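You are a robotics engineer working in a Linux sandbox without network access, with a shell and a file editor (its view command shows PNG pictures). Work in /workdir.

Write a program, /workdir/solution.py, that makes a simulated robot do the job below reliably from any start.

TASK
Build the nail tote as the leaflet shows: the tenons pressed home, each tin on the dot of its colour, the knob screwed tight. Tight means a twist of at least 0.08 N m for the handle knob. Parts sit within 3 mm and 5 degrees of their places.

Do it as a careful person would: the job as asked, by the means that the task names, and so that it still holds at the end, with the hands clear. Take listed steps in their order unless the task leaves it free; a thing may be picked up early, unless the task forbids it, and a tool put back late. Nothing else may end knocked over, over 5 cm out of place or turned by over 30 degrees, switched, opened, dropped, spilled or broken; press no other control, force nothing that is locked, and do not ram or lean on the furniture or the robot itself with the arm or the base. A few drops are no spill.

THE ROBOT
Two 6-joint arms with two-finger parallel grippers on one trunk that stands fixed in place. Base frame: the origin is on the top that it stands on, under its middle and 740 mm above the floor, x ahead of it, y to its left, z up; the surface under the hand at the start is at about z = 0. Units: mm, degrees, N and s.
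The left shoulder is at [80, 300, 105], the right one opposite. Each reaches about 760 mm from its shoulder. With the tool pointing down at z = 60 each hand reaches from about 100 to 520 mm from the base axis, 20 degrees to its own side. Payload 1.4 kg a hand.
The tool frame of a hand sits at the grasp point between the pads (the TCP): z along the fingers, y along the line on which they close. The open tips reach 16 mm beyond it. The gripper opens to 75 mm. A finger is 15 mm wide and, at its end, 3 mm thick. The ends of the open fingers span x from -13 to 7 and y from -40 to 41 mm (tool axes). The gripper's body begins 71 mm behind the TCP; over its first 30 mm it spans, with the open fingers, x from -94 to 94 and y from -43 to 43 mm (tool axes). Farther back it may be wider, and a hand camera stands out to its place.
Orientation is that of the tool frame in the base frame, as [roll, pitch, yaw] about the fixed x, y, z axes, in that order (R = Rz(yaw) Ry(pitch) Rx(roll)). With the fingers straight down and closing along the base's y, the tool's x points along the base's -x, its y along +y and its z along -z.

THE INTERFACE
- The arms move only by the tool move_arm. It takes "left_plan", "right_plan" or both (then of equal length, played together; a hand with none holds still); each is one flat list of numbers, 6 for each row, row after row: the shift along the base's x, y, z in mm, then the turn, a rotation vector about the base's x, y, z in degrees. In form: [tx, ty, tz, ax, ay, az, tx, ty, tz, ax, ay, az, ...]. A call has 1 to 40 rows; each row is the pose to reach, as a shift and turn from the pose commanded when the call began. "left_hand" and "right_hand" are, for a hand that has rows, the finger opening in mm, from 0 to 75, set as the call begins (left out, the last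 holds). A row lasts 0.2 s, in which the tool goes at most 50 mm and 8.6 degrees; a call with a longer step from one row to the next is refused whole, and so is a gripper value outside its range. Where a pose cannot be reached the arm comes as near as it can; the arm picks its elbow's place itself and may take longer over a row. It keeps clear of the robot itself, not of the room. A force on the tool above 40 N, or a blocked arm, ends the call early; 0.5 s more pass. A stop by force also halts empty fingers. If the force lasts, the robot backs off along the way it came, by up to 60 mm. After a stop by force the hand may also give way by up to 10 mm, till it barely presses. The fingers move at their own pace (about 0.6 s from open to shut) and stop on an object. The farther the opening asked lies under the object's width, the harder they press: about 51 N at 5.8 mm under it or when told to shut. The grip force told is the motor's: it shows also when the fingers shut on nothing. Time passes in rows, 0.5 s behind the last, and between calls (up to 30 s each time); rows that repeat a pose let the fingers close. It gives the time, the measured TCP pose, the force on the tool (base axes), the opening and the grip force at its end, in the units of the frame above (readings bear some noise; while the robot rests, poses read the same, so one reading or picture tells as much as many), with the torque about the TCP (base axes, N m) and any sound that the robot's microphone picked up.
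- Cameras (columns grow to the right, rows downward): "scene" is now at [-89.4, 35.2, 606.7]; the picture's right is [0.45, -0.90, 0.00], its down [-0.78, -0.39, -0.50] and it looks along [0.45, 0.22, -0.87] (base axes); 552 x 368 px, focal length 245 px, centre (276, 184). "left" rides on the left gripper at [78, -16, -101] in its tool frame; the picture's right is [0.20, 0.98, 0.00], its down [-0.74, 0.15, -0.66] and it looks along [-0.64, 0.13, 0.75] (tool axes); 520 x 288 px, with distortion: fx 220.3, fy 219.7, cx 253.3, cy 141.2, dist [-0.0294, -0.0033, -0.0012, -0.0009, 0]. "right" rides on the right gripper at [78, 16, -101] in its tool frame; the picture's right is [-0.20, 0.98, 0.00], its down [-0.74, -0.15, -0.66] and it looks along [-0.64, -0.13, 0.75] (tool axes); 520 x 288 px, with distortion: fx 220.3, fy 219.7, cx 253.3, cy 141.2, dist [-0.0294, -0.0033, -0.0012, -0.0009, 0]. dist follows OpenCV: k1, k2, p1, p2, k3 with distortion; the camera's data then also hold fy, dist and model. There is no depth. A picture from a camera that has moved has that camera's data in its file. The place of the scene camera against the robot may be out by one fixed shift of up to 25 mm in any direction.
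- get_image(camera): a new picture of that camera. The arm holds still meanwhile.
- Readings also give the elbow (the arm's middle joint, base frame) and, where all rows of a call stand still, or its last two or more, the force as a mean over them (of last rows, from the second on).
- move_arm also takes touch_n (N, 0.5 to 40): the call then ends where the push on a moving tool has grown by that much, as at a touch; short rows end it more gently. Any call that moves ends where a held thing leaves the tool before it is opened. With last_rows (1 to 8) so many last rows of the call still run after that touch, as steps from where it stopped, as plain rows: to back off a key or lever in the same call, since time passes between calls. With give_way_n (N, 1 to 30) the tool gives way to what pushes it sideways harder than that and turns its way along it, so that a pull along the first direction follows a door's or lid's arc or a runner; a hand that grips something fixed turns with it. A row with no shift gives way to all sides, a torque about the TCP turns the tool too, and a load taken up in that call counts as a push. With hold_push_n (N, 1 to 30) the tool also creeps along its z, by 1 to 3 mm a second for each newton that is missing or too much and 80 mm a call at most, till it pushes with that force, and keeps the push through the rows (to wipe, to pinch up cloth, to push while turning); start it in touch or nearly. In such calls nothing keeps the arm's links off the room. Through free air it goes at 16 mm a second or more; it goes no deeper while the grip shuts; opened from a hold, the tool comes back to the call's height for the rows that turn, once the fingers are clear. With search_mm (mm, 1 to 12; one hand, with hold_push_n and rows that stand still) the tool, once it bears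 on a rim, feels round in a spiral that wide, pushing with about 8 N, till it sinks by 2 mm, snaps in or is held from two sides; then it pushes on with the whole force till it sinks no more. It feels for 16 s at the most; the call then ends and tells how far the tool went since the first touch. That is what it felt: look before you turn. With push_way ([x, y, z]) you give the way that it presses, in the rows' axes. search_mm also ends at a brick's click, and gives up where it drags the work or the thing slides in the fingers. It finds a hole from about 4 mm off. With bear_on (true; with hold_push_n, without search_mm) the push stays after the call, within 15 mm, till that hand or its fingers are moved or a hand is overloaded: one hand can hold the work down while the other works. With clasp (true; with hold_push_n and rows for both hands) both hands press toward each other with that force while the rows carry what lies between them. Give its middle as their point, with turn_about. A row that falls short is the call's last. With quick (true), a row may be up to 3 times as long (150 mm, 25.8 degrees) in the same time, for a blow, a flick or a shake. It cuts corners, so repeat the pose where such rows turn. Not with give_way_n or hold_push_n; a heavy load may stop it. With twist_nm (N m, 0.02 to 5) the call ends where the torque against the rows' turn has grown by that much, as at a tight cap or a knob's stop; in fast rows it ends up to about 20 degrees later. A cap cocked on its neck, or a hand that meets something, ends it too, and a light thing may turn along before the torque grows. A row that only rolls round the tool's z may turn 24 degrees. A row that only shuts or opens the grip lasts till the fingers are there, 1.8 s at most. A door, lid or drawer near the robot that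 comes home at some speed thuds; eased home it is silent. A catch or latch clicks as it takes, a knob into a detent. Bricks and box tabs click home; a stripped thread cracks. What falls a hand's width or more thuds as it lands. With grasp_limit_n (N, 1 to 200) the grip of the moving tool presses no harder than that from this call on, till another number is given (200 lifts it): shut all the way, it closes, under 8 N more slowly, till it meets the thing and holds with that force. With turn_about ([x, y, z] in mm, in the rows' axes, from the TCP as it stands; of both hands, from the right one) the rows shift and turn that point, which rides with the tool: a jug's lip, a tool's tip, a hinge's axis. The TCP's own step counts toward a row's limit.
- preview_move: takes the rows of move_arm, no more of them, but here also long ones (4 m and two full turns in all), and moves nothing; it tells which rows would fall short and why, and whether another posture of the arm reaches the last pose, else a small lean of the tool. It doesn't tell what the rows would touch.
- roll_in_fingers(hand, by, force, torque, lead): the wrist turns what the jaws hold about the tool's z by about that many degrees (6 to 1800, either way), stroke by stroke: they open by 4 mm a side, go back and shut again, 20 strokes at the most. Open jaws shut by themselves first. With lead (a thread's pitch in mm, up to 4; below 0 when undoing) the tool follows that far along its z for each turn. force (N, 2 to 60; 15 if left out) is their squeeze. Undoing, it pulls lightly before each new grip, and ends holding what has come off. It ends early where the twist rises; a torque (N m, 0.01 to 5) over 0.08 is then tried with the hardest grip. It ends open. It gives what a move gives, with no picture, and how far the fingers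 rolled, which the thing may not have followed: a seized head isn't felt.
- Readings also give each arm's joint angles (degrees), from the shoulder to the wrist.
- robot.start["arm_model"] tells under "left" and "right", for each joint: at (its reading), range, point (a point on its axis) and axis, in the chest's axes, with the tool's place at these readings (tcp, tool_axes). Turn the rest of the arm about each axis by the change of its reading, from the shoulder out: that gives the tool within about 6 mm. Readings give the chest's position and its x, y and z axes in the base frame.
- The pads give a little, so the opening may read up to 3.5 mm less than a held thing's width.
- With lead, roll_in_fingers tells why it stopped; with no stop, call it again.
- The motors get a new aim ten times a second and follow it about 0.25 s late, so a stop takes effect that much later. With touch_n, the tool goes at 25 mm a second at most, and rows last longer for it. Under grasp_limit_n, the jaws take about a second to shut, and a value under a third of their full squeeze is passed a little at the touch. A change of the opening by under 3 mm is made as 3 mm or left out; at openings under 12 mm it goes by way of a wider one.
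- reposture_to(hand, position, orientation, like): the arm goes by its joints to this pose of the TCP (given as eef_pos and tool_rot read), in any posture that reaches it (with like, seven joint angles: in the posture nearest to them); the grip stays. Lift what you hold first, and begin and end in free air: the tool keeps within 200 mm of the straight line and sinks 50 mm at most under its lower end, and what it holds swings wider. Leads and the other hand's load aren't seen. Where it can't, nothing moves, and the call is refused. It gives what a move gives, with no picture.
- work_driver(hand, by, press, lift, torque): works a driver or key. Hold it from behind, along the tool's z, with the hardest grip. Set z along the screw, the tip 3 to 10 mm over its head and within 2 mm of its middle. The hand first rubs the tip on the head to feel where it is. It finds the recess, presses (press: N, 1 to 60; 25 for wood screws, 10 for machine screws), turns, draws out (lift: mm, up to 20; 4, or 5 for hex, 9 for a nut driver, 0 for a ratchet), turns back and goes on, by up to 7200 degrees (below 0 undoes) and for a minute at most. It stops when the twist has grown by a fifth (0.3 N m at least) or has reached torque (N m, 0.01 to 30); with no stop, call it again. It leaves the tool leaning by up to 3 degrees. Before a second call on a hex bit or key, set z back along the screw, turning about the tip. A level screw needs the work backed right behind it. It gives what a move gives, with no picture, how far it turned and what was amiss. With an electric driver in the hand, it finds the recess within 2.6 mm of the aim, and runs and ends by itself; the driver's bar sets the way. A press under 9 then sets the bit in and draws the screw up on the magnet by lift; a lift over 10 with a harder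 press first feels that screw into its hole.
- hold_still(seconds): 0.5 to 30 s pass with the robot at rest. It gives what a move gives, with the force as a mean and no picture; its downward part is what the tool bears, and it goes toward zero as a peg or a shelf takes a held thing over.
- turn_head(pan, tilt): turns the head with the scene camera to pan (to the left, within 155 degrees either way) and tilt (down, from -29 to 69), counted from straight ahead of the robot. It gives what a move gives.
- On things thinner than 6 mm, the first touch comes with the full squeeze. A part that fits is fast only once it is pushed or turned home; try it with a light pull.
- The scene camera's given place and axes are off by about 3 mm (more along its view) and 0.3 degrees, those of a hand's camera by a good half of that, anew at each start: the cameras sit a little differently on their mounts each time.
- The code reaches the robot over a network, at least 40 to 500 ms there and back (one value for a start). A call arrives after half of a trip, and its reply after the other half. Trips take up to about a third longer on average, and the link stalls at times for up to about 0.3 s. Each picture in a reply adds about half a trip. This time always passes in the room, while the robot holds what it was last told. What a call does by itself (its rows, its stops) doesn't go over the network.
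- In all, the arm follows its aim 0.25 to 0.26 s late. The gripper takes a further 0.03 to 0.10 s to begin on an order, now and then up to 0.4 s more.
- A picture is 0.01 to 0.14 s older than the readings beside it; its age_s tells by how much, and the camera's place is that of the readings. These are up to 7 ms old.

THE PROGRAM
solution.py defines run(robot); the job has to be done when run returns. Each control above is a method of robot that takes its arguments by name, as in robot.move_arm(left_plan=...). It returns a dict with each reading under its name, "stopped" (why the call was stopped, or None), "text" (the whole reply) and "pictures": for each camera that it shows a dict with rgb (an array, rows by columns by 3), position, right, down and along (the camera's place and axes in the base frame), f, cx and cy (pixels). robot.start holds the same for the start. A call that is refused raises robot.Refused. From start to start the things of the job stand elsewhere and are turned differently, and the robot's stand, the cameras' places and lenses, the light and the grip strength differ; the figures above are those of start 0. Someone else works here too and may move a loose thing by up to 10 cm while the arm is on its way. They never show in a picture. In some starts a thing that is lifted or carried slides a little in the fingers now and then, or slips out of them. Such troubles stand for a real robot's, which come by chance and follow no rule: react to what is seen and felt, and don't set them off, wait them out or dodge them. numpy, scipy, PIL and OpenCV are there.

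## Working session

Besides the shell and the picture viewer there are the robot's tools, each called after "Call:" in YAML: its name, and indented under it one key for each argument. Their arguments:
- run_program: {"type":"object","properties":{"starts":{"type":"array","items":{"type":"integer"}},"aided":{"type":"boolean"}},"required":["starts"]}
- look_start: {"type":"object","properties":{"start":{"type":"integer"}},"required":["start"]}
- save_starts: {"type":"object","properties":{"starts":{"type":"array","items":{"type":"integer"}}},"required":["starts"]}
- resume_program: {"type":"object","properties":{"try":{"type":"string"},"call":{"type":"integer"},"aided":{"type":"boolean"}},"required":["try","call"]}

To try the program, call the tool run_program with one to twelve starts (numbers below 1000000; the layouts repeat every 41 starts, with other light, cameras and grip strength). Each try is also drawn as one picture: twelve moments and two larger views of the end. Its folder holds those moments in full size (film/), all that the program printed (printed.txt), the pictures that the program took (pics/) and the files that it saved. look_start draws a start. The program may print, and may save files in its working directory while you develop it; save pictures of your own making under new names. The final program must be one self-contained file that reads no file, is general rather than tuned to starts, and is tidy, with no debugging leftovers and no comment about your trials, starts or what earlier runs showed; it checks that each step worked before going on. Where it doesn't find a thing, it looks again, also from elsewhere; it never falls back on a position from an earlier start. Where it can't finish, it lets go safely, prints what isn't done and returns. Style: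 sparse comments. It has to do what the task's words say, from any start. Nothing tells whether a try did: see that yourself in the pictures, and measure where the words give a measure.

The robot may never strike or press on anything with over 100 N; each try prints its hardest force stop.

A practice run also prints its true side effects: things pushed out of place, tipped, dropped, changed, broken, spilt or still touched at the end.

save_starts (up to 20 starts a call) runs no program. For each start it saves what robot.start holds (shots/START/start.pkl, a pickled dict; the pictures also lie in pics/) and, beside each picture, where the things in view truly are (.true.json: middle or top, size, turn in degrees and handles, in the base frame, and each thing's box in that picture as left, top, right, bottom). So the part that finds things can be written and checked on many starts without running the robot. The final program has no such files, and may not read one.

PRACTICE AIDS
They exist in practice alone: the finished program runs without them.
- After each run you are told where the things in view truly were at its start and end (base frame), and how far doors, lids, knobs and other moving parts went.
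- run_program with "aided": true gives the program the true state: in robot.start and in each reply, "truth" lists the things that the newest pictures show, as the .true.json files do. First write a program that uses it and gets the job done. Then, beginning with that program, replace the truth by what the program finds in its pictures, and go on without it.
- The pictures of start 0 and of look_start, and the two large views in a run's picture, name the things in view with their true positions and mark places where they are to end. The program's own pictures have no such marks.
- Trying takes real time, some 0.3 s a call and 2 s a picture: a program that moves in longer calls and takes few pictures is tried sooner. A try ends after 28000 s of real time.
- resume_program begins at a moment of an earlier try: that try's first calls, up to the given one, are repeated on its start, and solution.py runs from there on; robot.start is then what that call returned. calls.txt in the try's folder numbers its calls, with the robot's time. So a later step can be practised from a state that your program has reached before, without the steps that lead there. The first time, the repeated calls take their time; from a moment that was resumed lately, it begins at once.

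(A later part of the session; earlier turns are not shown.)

```bash
cd /workdir/dev; cat src/i_job.py src/k_run.py
```

```text
# ---------------------------------------------------------------- the job

SEATS = {"cross 1": pose(Rz(90), [-CROSS_X, 0, 0]), "cross 2": pose(Rz(90), [CROSS_X, 0, 0]),
         "end 1": pose(Rz(90), [END_X, 0, 0]), "end 2": pose(Rz(90), [-END_X, 0, 0]),
         "long": np.eye(4), "side 1": shift(0, SIDE_Y, 0), "side 2": shift(0, -SIDE_Y, 0)}
MOUTH = {"cross": 12, "end": 12, "long": 40, "side": 40}
LOWEST = {"cross": 0, "end": 0, "long": 13, "side": 0}


class Job(Hands):
    def work_place(self):
        """A pose for the floor that both arms work well at, clear of the racks and of as many tins as can be."""
        world, floor = self.world, SHAPES["floor"]
        room = Room(world, "left", without=("right", "floor", *self.loose()))
        places = [pose(Rz(-90), [x, y, FLOOR_TOP]) for x in range(225, 271, 5) for y in range(45, 101, 5)]
        return min(places, key=lambda T: 30 * max(0, 22 - room.spare(apply(T, floor.bulk)).min())
                   + 25 * len(self.in_the_way(T)) + norm(T[:2, 3] - [250, 70]))

    def in_the_way(self, T):
        floor = SHAPES["floor"]
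        return [name for name in self.loose() if floor.distance(apply(inv(T), self.world.where(name)[:3, 3])) < 42]

    def set_floor(self):
        world, place = self.world, self.work_place()
        error = offset(inv(place) @ world.where("floor"))
        if not world.parent["floor"] and norm(error[:3]) < 12 and norm(error[3:]) < 5:
            return
        for name in [world.load(side) for side in SIGN if world.load(side) not in (None, "floor")] + self.in_the_way(place):
            if not self.move_aside(name, place):
                raise Trouble(f"the {name} is in the floor's way")
        grasps = [Grasp(down(yaw, tilt), [0, 0, 7 + tilt / 8], 54, (2.5, 2.5), 20, tilt / 5)
                  for yaw in (90, 270) for tilt in (0, 10, 20)]
        plan = self.plan("floor", grasps, STILL, place, STILL, (75, 75))
        self.pick("floor", plan, 75)
        self.put_down("floor", plan, place, 75)

    def plan_tin(self, name):
        goal = self.world.where("floor") @ shift(*DOTS[name], 0)
        if self.world.parent[name] == "floor":
            return self.plan(name, round_grasps("tin", room=5.5), TURNS, goal, TURNS, (0, 0))
        return self.plan(name, round_grasps("tin"), TURNS, goal, TURNS, (65, 68))

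    def set_tin(self, name):
        if self.world.parent[name] != "floor":
            self.place_tin(name)

    def place_tin(self, name):
        """Carries a tin to its dot, or shifts it there within its compartment."""
        world, rig = self.world, self.rig
        if world.parent[name] != "floor":
            self.make_handy(name, lambda: self.plan_tin(name))
        plan = self.plan_tin(name)
        side, seat = plan.side, shift(*DOTS[name], 0) @ plan.turn_to
        print("  tin", side, round(plan.ease, 1), plan.grasp.cost * 15)  #D
        if world.parent[name] == "floor":
            self.pick(name, plan, 4)
        else:
            self.pick(name, plan, 65)
            self.go(side, self.tool_for(name, raised(seat, 68)))
            self.lower_tin(name, side, seat)
        for _ in range(4):
            self.look(side)
            foot = world.value[name][:3, 3]
            if rig.settle(side, self.tool_for(name, raised(seat, 1.5)), 1.0, foot, (1, 1, 0.35, 0.3, 0.3, 0.02), 3):
                break
        b = offset(inv(seat) @ self.in_tote(name))  #D
        world.put(name, shift(*self.in_tote(name)[:2, 3], 0), [1.5, 1.5, 0.1, 0.1, 0.1, 0], "floor")
        self.release(side)
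        self.look(side)
        print("  set", b, world.value[name][:2, 3] - DOTS[name])  #D

    def lower_tin(self, name, side, seat):
        """Lowers a tin between the dividers; where one holds it up, it is set right again."""
        world, rig = self.world, self.rig
        self.look(side)
        for tried in range(5):
            rig.line(side, self.tool_for(name, raised(seat, 47)), 8)
            self.look(side)
            foot = world.value[name][:3, 3]
            rig.settle(side, self.tool_for(name, raised(seat, 46)), 1.2, foot, (1, 1, 0.2, 0.5, 0.5, 0.1), 3)
            rig.line(side, self.tool_for(name, raised(seat, 26)), 6)
            if self.in_tote(name)[2, 3] < 33:
                rig.line(side, self.tool_for(name, raised(seat, 6)), 8)
                self.look(side)
                return rig.line(side, self.tool_for(name, raised(seat, 1.5)), 4)
            print("  held up", offset(inv(seat) @ self.in_tote(name)))  #D
            world.unsettle(name, 2.0)
            if tried % 2:
                rig.line(side, self.tool_for(name, raised(seat, 68)), 12)
                self.inspect(side)
        raise Trouble(f"the {name} tin is held up")

    def check_tins(self):
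        """Looks at all tins from both hands, and shifts those that are off their dots."""
        for limit in (1.7, 2.0, 2.3, 2.6):
            self.measure_tins()
            wrong = [name for name in DOTS if self.off_dot(name) > limit]
            if not wrong:
                return
            for name in wrong:
                self.place_tin(name)
        raise Trouble("not all tins are on their dots")

    def measure_tins(self):
        world = self.world
        for name in DOTS:
            self.set_tin(name)
            world.doubt(name, [1.5, 1.5, 0, 0, 0, 0])
        for side in SIGN:
            self.park(OTHER[side])
            for x in (-30, 30):
                lids = [[x + dx, y, TIN_HEIGHT] for dx in (-32, 32) for y in (-29, 29)]
                self.watch(side, apply(world.where("floor"), lids), -x * SIGN[side] - 30 * SIGN[side], 20, 190)
                self.look(side)
        print("  tins", *[world.value[name][:2, 3] - DOTS[name] for name in DOTS])  #D

    def off_dot(self, name):
        return norm(self.in_tote(name)[:2, 3] - DOTS[name])

    def panel_goal(self, name):
        """Where the fingers let a panel go, and how far above that it has to be brought."""
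        kind = self.world.kind[name]
        return raised(self.world.where("floor") @ SEATS[name], LOWEST[kind]), MOUTH[kind] + 12 - LOWEST[kind]

    def plan_panel(self, name):
        goal, lift = self.panel_goal(name)
        return self.plan(name, panel_grasps(self.world.kind[name]), HALF_TURNS, goal, HALF_TURNS, (30, lift), ("left", "right"))

    def right_panel(self, name):
        """For a panel that no hand can take to its place as it lies: one hand passes it to the other."""
        floor = self.world.where("floor")

        def planner():
            return self.plan_hand_over(name, *self.panel_goal(name))

        plan = planner()
        if plan.ease < 1 and self.move_aside(name, floor, planner, 3, rest=1):
            plan = planner()
        if plan.ease >= 1:
            self.hand_over(name, plan)
        elif not self.move_aside(name, floor, lambda: self.plan_panel(name), 2) and name in self.loose():
            raise Lost(name)

    def tool_for(self, name, T):
        """The tool pose that brings a held thing to a pose in the tote's frame."""
        return self.world.where("floor") @ T @ inv(self.world.value[name])

    def in_tote(self, name):
        return inv(self.world.where("floor")) @ self.world.where(name)

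    def fit_panel(self, name):
        world, tenon = self.world, MOUTH[self.world.kind[name]] < 20
        if world.parent[name] != "floor":
            self.snaps = self.rig.snaps
            self.insert_panel(name)
        if tenon or self.lift_of(name) > 1.5:
            self.press_home(name)
        if tenon and self.rig.snaps == self.snaps:
            raise Trouble(f"the tenon of the {name} does not snap home")
        if not tenon and self.lift_of(name) > 2.5:
            raise Trouble(f"the {name} does not go down")
        seat = max(SEATS[name] @ HALF_TURNS, key=lambda T: T[:, 0] @ world.value[name][:, 0])
        world.put(name, seat, [0.2, 0.2, 0.3, 0.4, 0.2, 0.3], "floor")

    def lift_of(self, name):
        """How far the higher end of a board stands above its seat."""
        return apply(self.in_tote(name), [[-60, 0, 0], [60, 0, 0]])[:, 2].max()

    def insert_panel(self, name):
        world = self.world
        for _ in range(2):
            if self.plan_panel(name).ease < 0:
                self.right_panel(name)
        kind, plan = world.kind[name], self.plan_panel(name)
        if plan.ease < 0:
            raise Blocked(f"no hand can bring the {name} to its place")
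        side, seat, mouth = plan.side, SEATS[name] @ plan.turn_to, MOUTH[kind]
        self.pick(name, plan, 30 if world.parent[name] else 50)
        self.go(side, self.tool_for(name, raised(seat, mouth + 22) @ pose(Rz(35 * (kind == "long")))))
        keys = apply(world.where("floor") @ seat, [[x, 0, mouth - 8] for x in (-60, -30, 0, 30, 60)])
        later = [self.tool_for(name, raised(seat, height)) for height in (mouth + 5, 0)]
        self.watch(OTHER[side], keys, (75 if mouth < 20 else 45) * SIGN[side], later=later)
        world.unsettle(name, 1.0)
        self.look_both(side)
        if not (self.enter_tenon if mouth < 20 else self.enter_notches)(name, side, seat):
            raise Trouble(f"the {name} does not go in")
        left = 0 if mouth < 20 else max(self.in_tote(name)[2, 3], 0) / 2
        world.put(name, raised(seat, left), [0.2, 0.2, 0.8 + left, 0.4, 0.4 + left / 4, 0.3], "floor")
        self.release(plan.side)
        world.unsettle("floor", 1.5)
        self.look_both(side)
        print("  lift", self.lift_of(name))  #D

    def enter_tenon(self, name, side, seat):
        """Dips one corner of the tenon into the slot, pushes it into the slot's corner and rights the panel."""
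        world, rig, half = self.world, self.rig, THICK[self.world.kind[name]] / 2
        room = Room(world, side, without=(name, "floor"), loaded=False)

        def tipped(signs, along, across, height, nod, lean):
            corner = np.array([30, half, -12]) * signs
            T = pose(Ry(nod * signs[0]) @ Rx(-lean * signs[1]), np.array([30 - along, half - across, height]) * signs)
            return self.tool_for(name, seat @ T @ shift(*-corner))

        inset = 1 + 0.45 * half
        stages = [(0, (4, inset, 4, 6, 8), (0, 0, 0)), (3, (4, inset, -0.8, 6, 8), (0, 0, -2)),
                  (3, (4, 0, -2, 6, 8), (0, 2.6, -2)), (4, (4, 0, -2.5, 6, 0), (0, 1, -1)),
                  (3, (0, 0, -3, 6, 0), (1.3, 0, -0.5)), (5, (0, 0, -8, 0, 0), (1.3, 0, -3)),
                  (3, (0, 0, -11, 0, 0), (0, 0, -4))]
        grip = inv(world.value[name])[0, 3]
        corners = sorted((-min(room.ease(tipped((a, b, 1), *stages[0][1])), 8) - a * grip / 30, (a, b, 1))
                         for a in (1, -1) for b in (1, -1))
        corners = [signs for cost, signs in corners if cost < 0] or [corners[0][1]]
        for _, signs in zip(range(7), itertools.cycle(corners)):
            corner = np.array([30, half, -12]) * signs
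            rig.line(side, tipped(signs, 4, inset, 7, 6, 8), 12)
            self.look_both(side)
            tip = apply(world.value[name], corner)
            rig.settle(side, tipped(signs, *stages[0][1]), 1.3, tip, (0.7, 0.7, 0.5, 0.5, 0.5, 1), 3)
            axes = (world.where("floor") @ seat)[:3, :3] * signs
            log = []  #D
            for k, ((_, a, push_a), (rows, b, push_b)) in enumerate(zip(stages, stages[1:])):
                shares = (np.arange(rows) + 1)[:, None] / rows
                rig.guide(side, [tipped(signs, *v) for v in a + shares * np.subtract(b, a)],
                          (push_a + shares * np.subtract(push_b, push_a)) @ axes.T, tip)
                depth = -apply(self.in_tote(name), corner)[2]
                log.append(depth)  #D
                if k == 2 and depth < 1.0:
                    break
            rig.relax(side)
            print("  tenon", signs, np.array(log), offset(inv(seat) @ self.in_tote(name)))  #D
            if self.in_tote(name)[2, 3] < 5.5:
                return True
            rig.line(side, raised(world.where(side), 8 + max(depth, 0)), 8)
            world.unsettle("floor", 1.5)
            world.unsettle(name, 1.0)
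        return False

    def enter_notches(self, name, side, seat):
        """Lowers a board into its notches; where it is held up, it is set right again and wriggled."""
        world, rig, lowest = self.world, self.rig, LOWEST[self.world.kind[name]]
        hover = 44
        for _ in range(7):
            rig.line(side, self.tool_for(name, raised(seat, hover)), 10)
            self.look_both(side)
            middle = world.value[name][:3, 3]
            rig.settle(side, self.tool_for(name, raised(seat, hover)), 0.8, middle, (1, 1, 0.2, 0.5, 0.5, 1.5), 4)
            log = [offset(inv(seat) @ self.in_tote(name))]  #D
            for goal in (33, 13, -2):
                if max(goal, lowest - 2) < hover - 4:
                    rig.line(side, self.tool_for(name, raised(seat, max(goal, lowest - 2))), 6)
                    if self.in_tote(name)[2, 3] > max(goal, lowest - 2) + 4:
                        break
            height = self.in_tote(name)[2, 3]
            print("  notch", log[0], offset(inv(seat) @ self.in_tote(name)))  #D
            if height < lowest + 3.5:
                return True
            hover = height + 4
            world.unsettle("floor", 0.7)
            world.unsettle(name, 1.0)
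        return False

    def press_home(self, name):
        """Presses on the middle of a panel's top edge; with a tenon, until that snaps."""
        world, rig, tall = self.world, self.rig, self.world.kind[name] == "end"
        opening, tenon = 6 if tall else 24, MOUTH[world.kind[name]] < 20
        grasps = [Grasp(down(yaw, tilt), UP * (154 if tall else 40) - 16 * down(yaw, tilt)[:, 2], opening, (0, 0),
                        14, tilt / 10) for yaw in (range(0, 360, 15) if tall else (90, 270)) for tilt in (0, 10, 20, 30)]
        plan = self.plan(name, grasps, STILL, world.where(name), STILL, (14, 14), ("left", "right"))
        side = plan.side
        self.go(side, raised(world.where(name) @ plan.grasp.G, 15 if tenon else 25), opening=opening)
        self.look(side)
        T = world.where(name) @ plan.grasp.G
        rig.settle(side, raised(T, 15), 1.2, TIPS, tries=3)
        rig.line(side, raised(T, -3 - world.value[name][2, 3]), 8)
        for force in (12, 17, 22, 27, 32) if tenon else (8,):
            rig.press(side, -force * UP, TIPS, 3)
            if rig.snaps > self.snaps:
                break
        rig.relax(side)
        rig.line(side, raised(T, 15), 12)
        print("  press", name, force, rig.snaps - self.snaps)  #D
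        if not tenon:
            world.value[name][2, 3] = 0
            world.doubt(name, [0, 0, 3, 0, 1, 0])
            self.look_both(side)


# ---------------------------------------------------------------- the whole job

class Build(Handle):
    oriented = False

    def get_bearings(self):
        """Finds everything, and from several views of it the errors of both arms."""
        world, rig, pictures = self.world, self.rig, self.rig.robot.start["pictures"]
        for side in SIGN:
            world.observe_fingers(rig.view(side, pictures[side], False))
        rig.anchor()
        self.spot(rig.view("scene", pictures["scene"]), ["floor", "racks", *ROUND])
        self.find("floor", "racks", *ROUND)
        self.look_round()
        self.oriented = True

    def look_round(self, sides=tuple(SIGN)):
        """Shows each hand's camera the floor, until it has plainly matched in two views."""
        world = self.world
        for side in sides:
            matched = 0
            for view in VIEWS[side]:
                if matched < 2 and self.watch(side, [world.where("floor")[:3, 3]], *view):
                    picture, kept = self.rig.view(side), (dict(world.value), world.P)
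                    if world.observe(picture, list(world.kind)).get("floor", 0) > 0.55:
                        Survey(world, picture)
                        matched += 1
                    else:
                        world.value, world.P = kept
            self.park(side)
            if not matched:
                raise Trouble(f"the {side} camera does not make out the floor")

    def mislay(self, name):
        """Takes note that a thing is not where it was thought to be."""
        world = self.world
        if name not in self.missing:
            print(">> LOST", name, world.parent[name], "t", self.rig.reply["clock"], offset(world.where(name)))  #D
            seats = [world.where("floor") @ SEATS[name]] if name in SEATS else []
            racked = [world.where("racks") @ RACKED[name]] if name in RACKED else []
            self.missing[name] = world.where(name)[:3, 3], [world.where(name), *seats, *racked]
            world.put(name, shift(0, 0, -500), np.zeros(6))

    def free_hands(self):
        """Hands that carry nothing let go of what they grip and get out of the way."""
        world, rig = self.world, self.rig
        if self.knob_started and world.load("left") == "rod":
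            self.leave_rod()
        for side in ("right", "left"):
            if not world.load(side):
                if side == "right" and self.knob_started and norm(rig.miss(side, self.knob_at(0, 0), self.knob_face())[:3]) < 25:
                    self.leave_knob()
                elif rig.busy(side):
                    self.release(side)
                self.park(side)

    def recover(self):
        """After a trouble: looks at what the hands hold and at all loose things, and finds what is missing."""
        world = self.world
        self.free_hands()
        if "floor" not in self.missing:
            self.rig.take(self.rig.robot.turn_head(pan=10, tilt=60))
            if self.look("scene").get("floor", 0) < 0.35 and not world.parent["floor"]:
                world.unsettle("floor", 12.0)
                self.look("scene")
            survey = Survey(world, self.view)
            for name in self.loose():
                if name in ROUND and not survey.hidden(name) and not survey.shows(name):
                    self.mislay(name)
        for name, (near, seeds) in list(self.missing.items()):
            self.hunt(name, near, seeds)
            del self.missing[name]
            report(self, name)  #D

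    def steps(self):
        yield "finding the parts", self.get_bearings
        yield "floor", self.set_floor
        for name in SEATS:
            yield name, functools.partial(self.fit_panel, name)
        for name in DOTS:
            yield name + " tin", functools.partial(self.set_tin, name)
        yield "tins on their dots", self.check_tins
        yield "rod", self.fit_rod
        yield "knob", self.fit_knob

    def attempt(self, step, tries=12):
        for tried in range(tries):
            try:
                if tried and self.oriented:
                    self.recover()
                return step()
            except (Trouble, self.rig.robot.Refused) as trouble:
                print("  TROUBLE", str(trouble)[:70], NPIC[0], [(t.name, t.lineno) for t in traceback.extract_tb(trouble.__traceback__)][1:5])  #D
                if isinstance(trouble, Lost):
                    self.mislay(trouble.name)
                if tried == tries - 1:
                    raise

    def withdraw(self):
        """Lets go safely: what a hand holds is stood on the table or lowered onto what is under it."""
        world, rig = self.world, self.rig
        for side in ("right", "left"):
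            name = world.load(side)
                if name and name != "floor" and not self.in_line(name):
                    self.move_aside(name, world.where("floor"))
                if world.load(side) and not self.in_line(name):
                    height = apply(world.where(name), SHAPES[world.kind[name]].bulk)[:, 2].min()
                    rig.line(side, raised(world.where(side), -height), 5, touch_n=6)
                if world.load(side):
                    world.put(name, world.where(name), np.ones(6))
                    self.release(side)
            self.free_hands()


VIEWS = {"left": ((-40, 10, 230), (0, 30, 200), (-20, 20, 280), (-60, 30, 200), (10, 10, 240)),
         "right": ((75, 35, 260), (45, 20, 220), (60, 25, 300), (30, 35, 220), (80, 20, 230))}


def run(robot):
    job = Build(robot)
    steps = list(job.steps())
    try:
        while steps:
            job.attempt(steps[0][1])
            steps.pop(0)
    except Exception as trouble:
        print(f"Stopped: {trouble}. Not done:", ", ".join(label for label, _ in steps))
    job.withdraw()
```

```bash
cd /workdir/dev; cat src/g_find.py src/b_shapes.py
```

```text
# ---------------------------------------------------------------- finding things

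# Red, green and blue as shares of the bare table's, which takes out the light's colour and strength.
PAINT = {"red": (1.12, 0.49, 0.57), "yellow": (1.33, 1.25, 0.52), "blue": (0.39, 0.67, 1.28),
         "orange": (1.31, 0.86, 0.54), "white": (1.39, 1.58, 1.98), "black": (0.37, 0.41, 0.54),
         "knob": (1.08, 0.52, 0.63), "side": (0.26, 0.42, 0.41), "end": (0.5, 0.45, 0.47), "slot": (0.5, 0.5, 0.5)}
BEECH, LABEL = (1.12, 1.08, 1.05), (1.3, 1.5, 1.85)
LIGHTS = ((1, 1, 1), (0.8, 0.76, 0.7), (0.62, 0.56, 0.48))


def paint_of(name):
    return PAINT.get(name.split()[0], None if name == "floor" else BEECH) or (1.15, 1.15, 1.15)


def shade(ratio):
    return np.log(ratio) @ np.array([[0.14, 1, 0.5], [0.14, -1, 0.5], [0.14, 0, -1]], np.float32)


class Survey:
    """A picture spread out on level planes over the table, as if seen from straight above."""

    STEP = 2.5
    GRID = np.stack(np.meshgrid(np.arange(-120, 720, STEP), np.arange(-480, 520, STEP), indexing="ij"), -1)

    def __init__(self, world, view):
        self.world, self.view, self.eye = world, view, world.eye(view)
        self.bare = 1.0
        colours, seen = self.level(0)
        seen &= (abs(self.GRID - [250, -30]) < [330, 330]).all(-1)
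        if view.camera not in world.tone:
            world.tone[view.camera] = np.median(colours[seen], 0)
        tone = world.tone[view.camera]
        seen &= norm(shade(colours / tone)) < 0.22
        self.bare = np.median(colours[seen], 0) if seen.sum() > 50 else tone

    def level(self, height):
        P = apply(inv(self.eye), np.dstack([self.GRID, np.full(self.GRID.shape[:2], height)]))
        uv = self.view.pixel(P)
        seen = (self.view.sample(self.view.free, uv) > 0) & (P[..., 2] > 30) & (norm(P) < 4 * (self.eye[2, 3] - height))
        return (self.view.sample(self.view.rgb, uv).astype(np.float32) + 8) / self.bare, seen

    @staticmethod
    def likeness(colours, name):
        """From 0 to 1: how like a paint each colour is, with or without gloss on it."""
        paints = [shade(PAINT[name] + gloss * np.array(PAINT["white"])) for gloss in (0, 0.07, 0.15, 0.24)]
        return np.exp(-np.min([np.square(shade(colours) - paint).sum(-1) for paint in paints], 0) / 0.07)

    def stencil(self, size, yaw, *patches):
        """A square of the plane with these outlines, turned by yaw, filled with their values."""
        n = int(size / 2 / self.STEP)
        image = np.zeros((2 * n + 1, 2 * n + 1, np.size(patches[0][1])), np.float32)
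        for loop, value in patches:
            corners = (loop @ Rz(yaw)[:2, :2].T / self.STEP + n)[:, ::-1]
            cv2.fillPoly(image, [np.round(corners * 16).astype(np.int32)], np.atleast_1d(value).tolist(), shift=4)
        return image

    def best(self, scores, yaws, height):
        k, *cell = np.unravel_index(np.argmax(scores), np.shape(scores))
        return pose(Rz(yaws[k]), [*self.GRID[tuple(cell)], height]), scores[k][tuple(cell)]

    def floor(self):
        """The best place for the floor's pattern of dots and slots, and how well it matches."""
        colours, seen = self.level(FLOOR_TOP)
        image = (shade(colours) * seen[..., None]).astype(np.float32)
        image = (image - cv2.GaussianBlur(image, (0, 0), 6)) * seen[..., None]
        marks = [(circle(11, *at), shade(PAINT[name])) for name, at in DOTS.items()]
        marks += [(slot, shade(PAINT["slot"])) for slot in SLOTS]
        yaws, scores = np.arange(-180, 180, 5), []
        for yaw in yaws:
            inside = self.stencil(260, yaw, (rectangle(225, 120), 1))
            pattern = cv2.GaussianBlur(self.stencil(260, yaw, *marks), (0, 0), 1.2)
            pattern = (pattern - cv2.GaussianBlur(pattern, (0, 0), 6)) * inside
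            match = sum(cv2.filter2D(image[..., k], -1, pattern[..., k]) for k in range(3))
            energy = cv2.filter2D(np.square(image).sum(-1), -1, inside)
            scores.append(match / np.sqrt((np.maximum(energy, 0) + 5) * np.square(pattern).sum()))
        return self.best(scores, yaws, FLOOR_TOP)

    def racks(self):
        """The best place for the two green sides in their rack, and how well it matches."""
        colours, seen = self.level(44)
        green = (self.likeness(colours, "side") * seen).astype(np.float32)
        yaws, scores = np.arange(-20, 21, 4), []
        for yaw in yaws:
            pattern = self.stencil(340, yaw, (rectangle(110, 270, 46), -1), (rectangle(76, 230, 46), 1))
            scores.append(cv2.filter2D(green, -1, pattern) / (pattern > 0).sum())
        return self.best(scores, yaws, 0)

    def hidden(self, name):
        top = apply(self.world.where(name), [[0, 0, SHAPES[self.world.kind[name]].box[1, 2]]])
        return any(solid.hides(apply(inv(T), self.eye[:3, 3]), apply(inv(T), top))[0] for _, solid, T in self.world.solids())

    def shows(self, name):
        """Whether the top of a tin or of the knob has its colour where it is thought to be."""
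        radius, height = (9, 16) if name == "knob" else (15, TIN_HEIGHT)
        top = np.c_[np.r_[circle(radius, n=12), circle(radius / 2, n=6)], np.full(18, height)]
        uv = self.view.pixel(apply(inv(self.eye) @ self.world.where(name), top))
        uv = uv[self.view.sample(self.view.free, uv) > 0]
        return len(uv) < 4 or self.likeness((self.view.sample(self.view.rgb, uv) + 8.0) / self.bare, name).mean() > 0.25

    def round_thing(self, name):
        """The best place for a tin's lid or the knob: a disc of its colour, in the open, with an edge all round."""
        radius, height = (14, 12) if name == "knob" else (TIN_RADIUS, TIN_HEIGHT)
        colours, seen = self.level(height)
        disc = self.stencil(60, 0, (circle(radius - 5), 1))
        score = cv2.filter2D((self.likeness(colours, name) * seen).astype(np.float32), -1, disc / disc.sum())
        rim = []
        for way in circle(1, n=16):
            inner, outer = (np.roll(shade(colours), tuple(-np.round(way * r / self.STEP).astype(int)), (0, 1))
                            for r in (radius - 5, radius + 4))
            rim.append(np.minimum(norm(inner - outer) / 0.25, 1))
        score *= np.mean(rim, 0) ** 2
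        solids = [(solid, inv(T)) for other, solid, T in self.world.solids() if other != name]
        while score.max() > 0.1:
            T, match = self.best([score], [0], 0)
            top = T[None, :3, 3] + [0, 0, height]
            if not any(solid.hides(apply(back, self.eye[:3, 3]), apply(back, top))[0]
                       or solid.distance(apply(back, top * [1, 1, 0.5]))[0] < radius - 8 for solid, back in solids):
                return T, match
            score[norm(self.GRID - T[:2, 3]) < 10] = 0
        return np.eye(4), 0.0


class Ground:
    """What a fallen thing can come to rest on, as distances on a grid. It may sink into slots and into the cradle."""

    STEP, LOW, SIZE = 3.0, np.array([-120, -480, -9.0]), np.array([280, 360, 64])
    SLOTTED = Prism(rectangle(235.5, 149.5), -FLOOR_TOP, 0, holes=SLOTS)

    def __init__(self, solids):
        heights = np.float32(self.LOW[2] + self.STEP * np.arange(self.SIZE[2]))
        self.any, self.firm = np.tile(heights, (2, *self.SIZE[:2], 1))
        for name, solid, T in solids:
            corners = apply(T, solid.corners)
            part = tuple(slice(a, b + 1) for a, b in zip(self.cell(corners.min(0) - 10), self.cell(corners.max(0) + 10)))
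            P = apply(inv(T), self.LOW + self.STEP * np.moveaxis(np.mgrid[part], 0, -1))
            distance = (self.SLOTTED if name == "floor" else solid).distance(P)
            for field in (self.any,) if name == "cradle" else (self.any, self.firm):
                field[part] = np.minimum(field[part], distance)
        self.top = np.where(self.any < 2, heights - self.any.clip(-3), 0).max(2)

    def cell(self, P):
        return tuple(np.clip((P[..., k] - self.LOW[k]) / self.STEP + 0.5, 0, self.SIZE[k] - 1).astype(int) for k in range(P.shape[-1]))

    def lower(self, shape, R, xy):
        """The poses with these turns, their middles at xy, that just touch what is under them."""
        P = (shape.bulk - shape.core.mean(0)) @ back_turn(R)
        heights = (self.top[self.cell(P[..., :2] + xy[:, None])] - P[..., 2]).max(1)
        return pose(R, np.c_[xy, heights] - R @ shape.core.mean(0))

    def oddness(self, shape, poses):
        """For each pose: how deep it sinks into other things, and how far its middle lies beside its supports."""
        core, rim = (P @ back_turn(poses[:, :3, :3]) + poses[:, None, :3, 3] for P in (shape.core, shape.bulk))
        sunk = np.maximum(-shape.distance(shape.core) - self.firm[self.cell(core)] - 2.5, 0)
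        reach = (rim - core.mean(1, keepdims=True))[..., :2] @ circle(1, n=8).T
        reach -= 8 * np.maximum(self.any[self.cell(rim)] - 3, 0)[..., None]
        return np.sqrt(np.square(sunk).mean(1)), np.maximum(-reach.max(1).min(1) - 3, 0)


class Search:
    """Tries many poses of one thing against some pictures, by its edges and its paint."""

    def __init__(self, world, name):
        self.world, self.name, self.kind, self.views = world, name, world.kind[name], []
        self.shape = shape = SHAPES[self.kind]
        self.random, self.normals = np.random.default_rng(int(world.P.trace() * 1000)), np.r_[shape.n1, shape.n2]
        self.label = (self.kind == "tin") & (abs(shape.skin[:, 2] - 22.25) < 12.25) & (norm(shape.skin[:, :2]) > 19)
        self.usual = [np.sum(weights) / 100 for weights in self.weights(300 * unit(self.random.normal(size=(100, 3))))]

    def add(self, view):
        """Keeps a picture without what other things explain, and how like the paint and the label each pixel is."""
        known = [name for name in self.world.kind if name != self.name]
        colours = shade((view.rgb + np.float32(8)) / Survey(self.world, view).bare)

        def like(paint):
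            tints = shade(np.array([np.multiply(paint, light) + gloss for light in LIGHTS for gloss in (0, 0.13)]))
            return np.exp(-np.square(colours[:, :, None] - tints).sum(-1).min(-1) / 0.05)

        paints = np.dstack([like(paint_of(self.name)), like(LABEL)])
        back, coloured, edged = inv(self.world.eye(view)), copy.deepcopy(view), copy.deepcopy(view)
        for name, solid, T in self.world.solids() + OWN_FEET:
            if name in ("board", "robot", "other kit") or name in known and paint_of(name) == paint_of(self.name):
                coloured.mask(apply(back @ T, solid.corners))
        solids = [(name, solid, back @ T) for name, solid, T in self.world.solids() if name != self.name]
        for _, solid, T in [entry for entry in solids if entry[0] in (*known, "rails", "plate")]:
            for uv in view.pixel(Outline(view, solid, T, [entry[1:] for entry in solids]).points):
                cv2.circle(edged.free, np.round(uv).astype(int).tolist(), 2, 0, -1)
        edged.slopes = {}
        paints = (paints / (paints + like((1, 1, 1))[..., None] + 0.1) - 0.3) * coloured.free[..., None]
        self.views.append((edged, back, paints.astype(np.float32)))

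    def weights(self, eyes):
        """How much each edge point and each point of the skin shows to these eyes."""
        facing = (eyes @ self.normals.T - (self.shape.skin * self.normals).sum(1)) / norm(eyes)[:, None]
        front1, front2 = np.split(facing > 0, 2, 1)
        return (front1 != front2) + 0.4 * (front1 & front2 & (self.shape.kind > 0)), facing * (facing > 0.15)

    def score(self, poses, blur, count):
        shape, total, seen = self.shape, 0.075, 0.5
        for view, back, paints in self.views:
            T = back @ poses
            middles = view.pixel(T[:, :3, :3] @ shape.corners.mean(0) + T[:, :3, 3])
            seen += np.maximum(((middles > 0) & (middles < [view.width, view.height])).all(1), 0.3)

            def pixels(P):
                return view.pixel(np.einsum("nab,nb->na", T[k, :3, :3], P) + T[k, :3, 3])

            for weights, usual, edges in zip(self.weights(inv(T)[:, :3, 3]), self.usual, (True, False)):
                share = min(count / usual / (1 if edges else 4), 1)
                k, i = np.nonzero((weights > 0) & (np.arange(weights.shape[1]) * 0.618034 % 1 < share))
                if edges:
                    uv = pixels(shape.points[i])
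                    along = pixels(shape.points[i] + shape.way[i]) - uv
                    value = view.edginess(uv, unit(along)[:, ::-1] * [-1, 1], blur) * (1 + blur / 2) - 0.1
                    value *= np.minimum(norm(along) * T[k, 2, 3].clip(30, 900) / view.focal[0], 1.3)
                else:
                    value = view.sample(paints, pixels(shape.skin[i]))[np.arange(len(i)), self.label[i] * 1]
                total += np.bincount(k, weights[k, i] * value, len(T)) / share / usual
        return total / seen

    def best(self, poses, jitter, cost, sizes):
        """Improves the most promising of these poses by ever smaller random steps."""
        for size in sizes:
            scores = np.concatenate([self.score(chunk, 1.0 + round(2 * size), 120 - 70 * size) - cost(chunk)
                                     for chunk in np.array_split(poses, len(poses) // 1000 + 1)])
            best, kept = (poses[scores.argmax()], scores.max()), []
            corners = poses[:, :3] @ np.c_[self.shape.corners[[0, -1]], [1, 1]].T
            for _ in range(int(6 + 120 * size * size)):
                kept.append(scores.argmax())
                scores[abs(corners - corners[kept[-1]]).max((1, 2)) < 16 * size] = -9
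            poses = np.r_[poses[kept], jitter(np.repeat(poses[kept], int(2000 + 5000 * size) // len(kept), 0), size)]
        return best

    def turns(self, sigma, n):
        a, b, c = self.random.normal(size=(3, n)) * np.array(sigma)[:, None]
        return Rz(c) @ Ry(b) @ Rx(a)

    def strew(self, near, n=50000):
        """Lets the thing fall in many ways round a place, and tip toward where it would come to rest."""
        random, shape, rests = self.random, self.shape, np.array(RESTS[self.kind])
        self.ground = Ground([entry for entry in self.world.solids() + OWN_FEET if entry[0] != self.name])
        R = rests[random.integers(len(rests), size=n), :3, :3]
        R = Rz(random.uniform(0, 360, n)) @ np.where(random.random((n, 1, 1)) < 0.2, self.turns([60, 15, 0], n) @ R, R)
        xy = near[:2] + random.normal(size=(n, 2)) * random.choice([50, 110], (n, 1))
        poses = self.ground.lower(shape, R, xy)
        for size in (14, 14, 10, 10, 7, 7, 4, 4):
            tipped = self.ground.lower(shape, self.turns([size, size, 0], n) @ poses[:, :3, :3], xy)
            lower = (tipped - poses)[:, 2] @ [*shape.core.mean(0), 1] < 0
            poses[lower] = tipped[lower]
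        self.near, self.strewn = near, poses

    def at_rest(self, seeds):
        """The best pose for a thing that has fallen; seeds are poses that are likely as well."""
        random, shape, middle = self.random, self.shape, self.shape.core.mean(0)

        def jitter(poses, size):
            n = len(poses)
            tilts = random.random((n, 1, 1)) < 0.5
            R = np.where(tilts, self.turns([10 * size] * 3, n), self.turns([0, 0, 10 * size], n)) @ poses[:, :3, :3]
            P = poses[:, :3] @ [*middle, 1] + random.normal(size=(n, 3)) * 8 * size
            return np.where(random.random((n, 1, 1)) < 0.5, self.ground.lower(shape, R, P[:, :2]), pose(R, P - R @ middle))

        def slopes(poses):
            return np.degrees(np.arcsin(np.minimum(abs((poses @ shape.frame)[:, 2, 2]), 1)))

        def cost(poses):
            sunk, unsteady = self.ground.oddness(shape, poses)
            far = norm(poses[:, :2] @ [*middle, 1] - self.near[:2]) / 220
            slant = abs(slopes(poses)[:, None] - slopes(np.array(RESTS[self.kind]))).min(1)
            return np.tanh([sunk / 2, unsteady / 25, far * far, slant / 4]).T @ [0.25, 0.15, 0.2, 0.04]

        poses = np.r_[self.strewn, seeds, jitter(np.repeat(seeds, 300, 0), 0.7)]
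        return self.best(poses, jitter, cost, (1, 0.8, 0.6, 0.4, 0.3, 0.2, 0.15, 0.1))

    def in_hand(self):
        """The best pose for a thing that may have slid and turned between the pads."""
        tool, T = self.world.where(self.world.parent[self.name]), self.world.where(self.name)

        def jitter(poses, size):
            slide = self.random.normal(size=(len(poses), 3)) * [3, 0, 3] * size
            return tool @ pose(self.turns([0, 5 * size, 0], len(poses)), slide) @ inv(tool) @ poses

        def cost(poses):
            return 0.03 * np.tanh(norm(poses - T).sum(1) / 10)

        return self.best(np.r_[[T], jitter(np.repeat([T], 4000, 0), 3)], jitter, cost, (0.7, 0.4, 0.2, 0.1))


# ---------------------------------------------------------------- the parts

class Solid:
    """A body made from a flat outline, in its own frame, with points along its edges.

    An edge of kind 0 shows only as a silhouette, 1 is a crease, 2 a flat mark. The faces that meet there have
    the normals n1, n2 and reach as far as w1, w2.
    """

    def __init__(self, frame, box, loops, edges):
        self.frame, self.back, self.box = frame, inv(frame), np.array(box, float)
        self.corner = np.min(loops[0], 0) - 20
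        mask = np.zeros(np.ceil((np.max(loops[0], 0) + 20 - self.corner) * 2).astype(int)[::-1], np.uint8)
        for k, loop in enumerate(loops):
            cv2.fillPoly(mask, [np.round((loop - self.corner) * 32).astype(np.int32)], int(k == 0), shift=4)
        self.field = (cv2.distanceTransform(1 - mask, cv2.DIST_L2, 5) - cv2.distanceTransform(mask, cv2.DIST_L2, 5)) / 2
        rows = []
        for a, b, *faces, kind in edges:
            length = norm(b - a)
            n = max(1, round(length / 2.5))
            rows += [np.r_[a + (b - a) * (k + 0.5) / n, unit(b - a), np.ravel(faces), kind, length / n] for k in range(n)]
        rows = np.array(rows)
        self.points, self.kind, self.step = apply(frame, rows[:, :3]), rows[:, 18], rows[:, 19]
        self.way, self.n1, self.n2, self.w1, self.w2 = (rows[:, k:k + 3] @ frame[:3, :3].T for k in range(3, 18, 3))
        inward = np.r_[self.w1, self.w2]
        self.skin = np.tile(self.points, (2, 1)) + unit(inward) * np.minimum(0.4 * norm(inward), 5)[:, None]
        self.corners = apply(frame, list(itertools.product(*self.box.T)))
        ticks = (np.linspace(a, b, int((b - a) / 18) + 2) for a, b in self.box.T)
        grid = apply(frame, list(itertools.product(*ticks)))
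        self.bulk = np.r_[grid[self.distance(grid) < 1], self.points[::len(self.points) // 43 + 1]]
        grid = apply(frame, np.random.default_rng(0).uniform(*self.box, (800, 3)))
        self.core = grid[self.distance(grid) < -2.5][:70]

    def flat_distance(self, P):
        cell = (P - self.corner) * 2
        inside = np.clip(cell, 0, np.array(self.field.shape[::-1]) - 1)
        index = np.round(inside).astype(int)
        return self.field[index[..., 1], index[..., 0]] + 0.4 * norm(cell - inside)

    def hides(self, eye, P):
        """Which of the points the body hides from the eye."""
        ray, out = unit(P - eye), np.zeros(len(P), bool)
        way = ray @ self.frame[:3, :3]
        t = (self.box[:, None] - apply(self.back, eye)) / np.where(abs(way) < 1e-9, 1e-9, way)
        t0, t1 = np.maximum(t.min(0).max(1), 0), np.minimum(t.max(0).min(1), norm(P - eye) - 1)
        i = np.flatnonzero(t0 < t1)
        if len(i):
            t = t0[i, None] + (t1 - t0)[i, None] * np.linspace(0.03, 0.97, 14)
            out[i] = (self.distance(eye + ray[i, None] * t[..., None]) < -1).any(1)
        return out


class Prism(Solid):
    """An outline drawn out along z."""

    def __init__(self, outline, low, high, frame=np.eye(4), holes=(), marks=()):
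        loops, edges = [np.array(outline, float), *(hole[::-1] for hole in holes)], []
        for loop in loops:
            for a, b, c in self.runs(loop):
                n1, n2 = np.cross(unit(b - a), UP), np.cross(unit(c - b), UP)
                edges += [(a + z * UP, b + z * UP, n1, s * UP, s * (low - high) * UP, -15 * n1, 1)
                          for z, s in ((low, -1), (high, 1))]
                edges.append((b + low * UP, b + high * UP, n1, n2, a - b, c - b, n1 @ n2 < 0.8))
        edges += [(a + high * UP, b + high * UP, UP, UP, UP, UP, 2) for loop in marks for a, b, _ in self.runs(loop)]
        super().__init__(frame, [[*loops[0].min(0), low], [*loops[0].max(0), high]], loops, edges)

    @staticmethod
    def runs(loop):
        loop = np.c_[loop, np.zeros(len(loop))]
        return zip(loop, np.roll(loop, -1, 0), np.roll(loop, -2, 0))

    def distance(self, P):
        P = apply(self.back, P)
        flat, tall = self.flat_distance(P[..., :2]), np.maximum(self.box[0, 2] - P[..., 2], P[..., 2] - self.box[1, 2])
        return np.where((flat > 0) & (tall > 0), np.hypot(flat, tall), np.maximum(flat, tall))


class Lathe(Solid):
    """A profile of (radius, z) turned about z; where it runs straight through a point, that ring is a mark."""

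    def __init__(self, profile, frame=np.eye(4)):
        profile, edges = np.array(profile, float), []
        line = np.insert(profile, 1, 0, 1)
        before, after = Rz(-4.5), Rz(4.5)
        for a, b, c in zip(line, line[1:], line[2:]):
            n1, n2 = np.cross([0, 1, 0], unit(b - a)), np.cross([0, 1, 0], unit(c - b))
            kind = 2 if n1 @ n2 > 0.999 else n1 @ n2 < 0.6
            facet = [(before @ b, after @ b, n1, n2, a - b, c - b, kind)]
            facet += [(after @ b, after @ c, n2, after @ after @ n2, UP, UP, 0)] * int(c[0] > 0)
            edges += [(*(np.array(edge[:6]) @ R), edge[6]) for edge in facet for R in Rz(np.arange(0, 360, 9))]
        (radius, high), low = profile.max(0), profile[:, 1].min()
        super().__init__(frame, [[-radius, -radius, low], [radius, radius, high]],
                         [np.r_[profile, profile[::-1] * [-1, 1]]], edges)

    def distance(self, P):
        P = apply(self.back, P)
        return self.flat_distance(np.stack([norm(P[..., :2]), P[..., 2]], -1))


def circle(r, x=0.0, y=0.0, n=40):
    a = np.arange(n) * 2 * np.pi / n
    return np.c_[x + r * np.cos(a), y + r * np.sin(a)]


def rectangle(w, h, x=0.0, y=0.0):
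    return np.array([[-w, -h], [w, -h], [w, h], [-w, h]]) / 2 + [x, y]


def block(length, width, low, high):
    return Prism(rectangle(length, width), low, high)


def panel(half, thickness, holes=()):
    """An upright board, x along it and z up, from the right half of its outline."""
    outline = list(half) + [(-x, z) for x, z in half[::-1]]
    return Prism(outline, -thickness / 2, thickness / 2, pose(Rx(90)), holes)


def rails(length, height, slots):
    """Pairs of rails along y on a plate, for slots given as (x, width)."""
    edges = [(x + s * width / 2 + 4 * s + side, z) for x, width in slots for s in (-1, 1)
             for side, z in ((-4, 4), (-4, height), (4, height), (4, 4))]
    return Prism([(edges[0][0], 0), (edges[-1][0], 0), *edges[-2:0:-1]], -length / 2, length / 2, pose(Rx(90)))


def notch(x, width, mouth, way=1):
    a, b = x - way * width / 2, x + way * width / 2
    return [(a, mouth), (a, 20), (b, 20), (b, mouth)]


# The tote's own frame lies in the middle of the floor's top face, with x toward the knob.
FLOOR_TOP, CROSS_X, END_X, SIDE_Y, ROD_Z = 14.0, 31.0, 96.0, 58.0, 130.0
TIN_RADIUS, TIN_HEIGHT = 20.0, 58.0
DOTS = {"white": (-62.5, 29), "black": (0, 29), "orange": (62.5, 29),
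        "red": (-62.5, -29), "yellow": (0, -29), "blue": (62.5, -29)}
ROUND = (*DOTS, "knob")
SLOTS = [rectangle(width, 60, s * x) for x, width in ((CROSS_X, 8), (END_X, 12)) for s in (-1, 1)]
FOOT = [(30, -12), (30, 0), (72, 0), (72, 40)] + notch(SIDE_Y, 8.8, 40, -1)
SHAPES = {
    "floor": Prism(rectangle(235.5, 149.5), -FLOOR_TOP, 0, marks=[circle(11, *at, n=24) for at in DOTS.values()] + SLOTS),
    "cross": panel(FOOT + [(4.3, 40), (4.3, 20)], 8),
    "end": panel(FOOT + [(46, 40), (23, 120), (20, 144), (9, 154)], 12, [circle(8.5, 0, ROD_Z, 24)]),
    "long": panel(notch(CROSS_X, 8.8, 0) + [(89, 0), (89, 40)], 8),
    "side": panel(notch(CROSS_X, 8.8, 0) + notch(END_X, 12.8, 0) + [(115, 0), (115, 40)], 8),
    "rod": Lathe([(0, -113), (13, -113), (13, -103), (8, -103), (8, 102), (7, 103), (3.6, 103), (3.6, 111), (0, 113)],
                 pose(Ry(90))),
    "tin": Lathe([(0, 0), *((TIN_RADIUS, z) for z in (0, 10, 34.5, TIN_HEIGHT)), (0, TIN_HEIGHT)]),
    "knob": Lathe([(0, 0), (14, 0), (14, 12), (13.2, 15), (11.4, 17.6), (8.4, 19.9), (4.5, 21.4), (0, 22)]),
}

OWN_FEET = [("robot", block(64, 200, 0, 8), shift(60, y, 0)) for y in (-300, 300)]
OWN_FEET += [("robot", block(70, 70, 0, 130), shift(x, y, 0)) for x, y in ((60, -300), (60, 300), (-4, 0))]

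# How each kind can rest on the table: as the job takes it first, then tipped over.
RESTS = {"floor": [shift(0, 0, FLOOR_TOP)], "rod": [pose(Ry(1.4), [0, 0, 10.5])],
         "tin": [np.eye(4), pose(Ry(90), [-TIN_HEIGHT / 2, 0, TIN_RADIUS]), pose(Rx(180), [0, 0, TIN_HEIGHT])],
         "knob": [np.eye(4), pose(Ry(90), [-8, 0, 14]), pose(Rx(180), [0, 0, 22])],
         "cross": [shift(0, 0, 12), pose(Rx(90), [0, 14, 4])], "end": [shift(0, 0, 12), pose(Rx(90), [0, 60, 6])],
         "long": [np.eye(4), pose(Rx(90), [0, 20, 4])], "side": [np.eye(4), pose(Rx(90), [0, 20, 4])]}
WEIGHT = {"floor": 3.0, "end": 1.5, "tin": 1.5, "cross": 0.5, "long": 0.5, "side": 0.6}

# The racks and the leaflet stand together, in a frame at the middle of the long divider's rack.
RACKED = {"long": pose(Rz(-90), [0, 0, 4]), "side 1": pose(Rz(-90), [40, 0, 4]), "side 2": pose(Rz(-90), [80, 0, 4]),
          "cross 1": shift(-125, 207, 16), "cross 2": shift(-125, 249, 16), "end 1": shift(-125, 291, 16),
          "end 2": shift(-125, 333, 16), "rod": pose(Rz(-90), [24, 250, 22])}
FIXTURES = [("rails", rails(148, 18, [(0, 9), (40, 9), (80, 9)]), np.eye(4)),
            ("rails", rails(72, 21.5, [(207, 9), (249, 9), (291, 13), (333, 13)]), pose(Rz(90), [-125, 0, 0])),
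            ("plate", block(122, 160, 0, 4), shift(40, 0, 0)), ("plate", block(88, 168, 0, 4), shift(-125, 271, 0)),
            ("cradle", panel([(55, 3), (55, 22), (65, 22), (65, 0)], 28), pose(Rz(90), [24, 255, 0])),
            ("other kit", block(40, 230, 0, 30), shift(10, -450, 0)),
            ("other kit", block(260, 300, 0, 50), shift(-10, -660, 0))]
FIXTURES += [("board", block(40, width, 0, 320), pose(Ry(22), [134, y, -8]))
             for y, width in ((15, 430), (-565, 440), (600, 440))]
```

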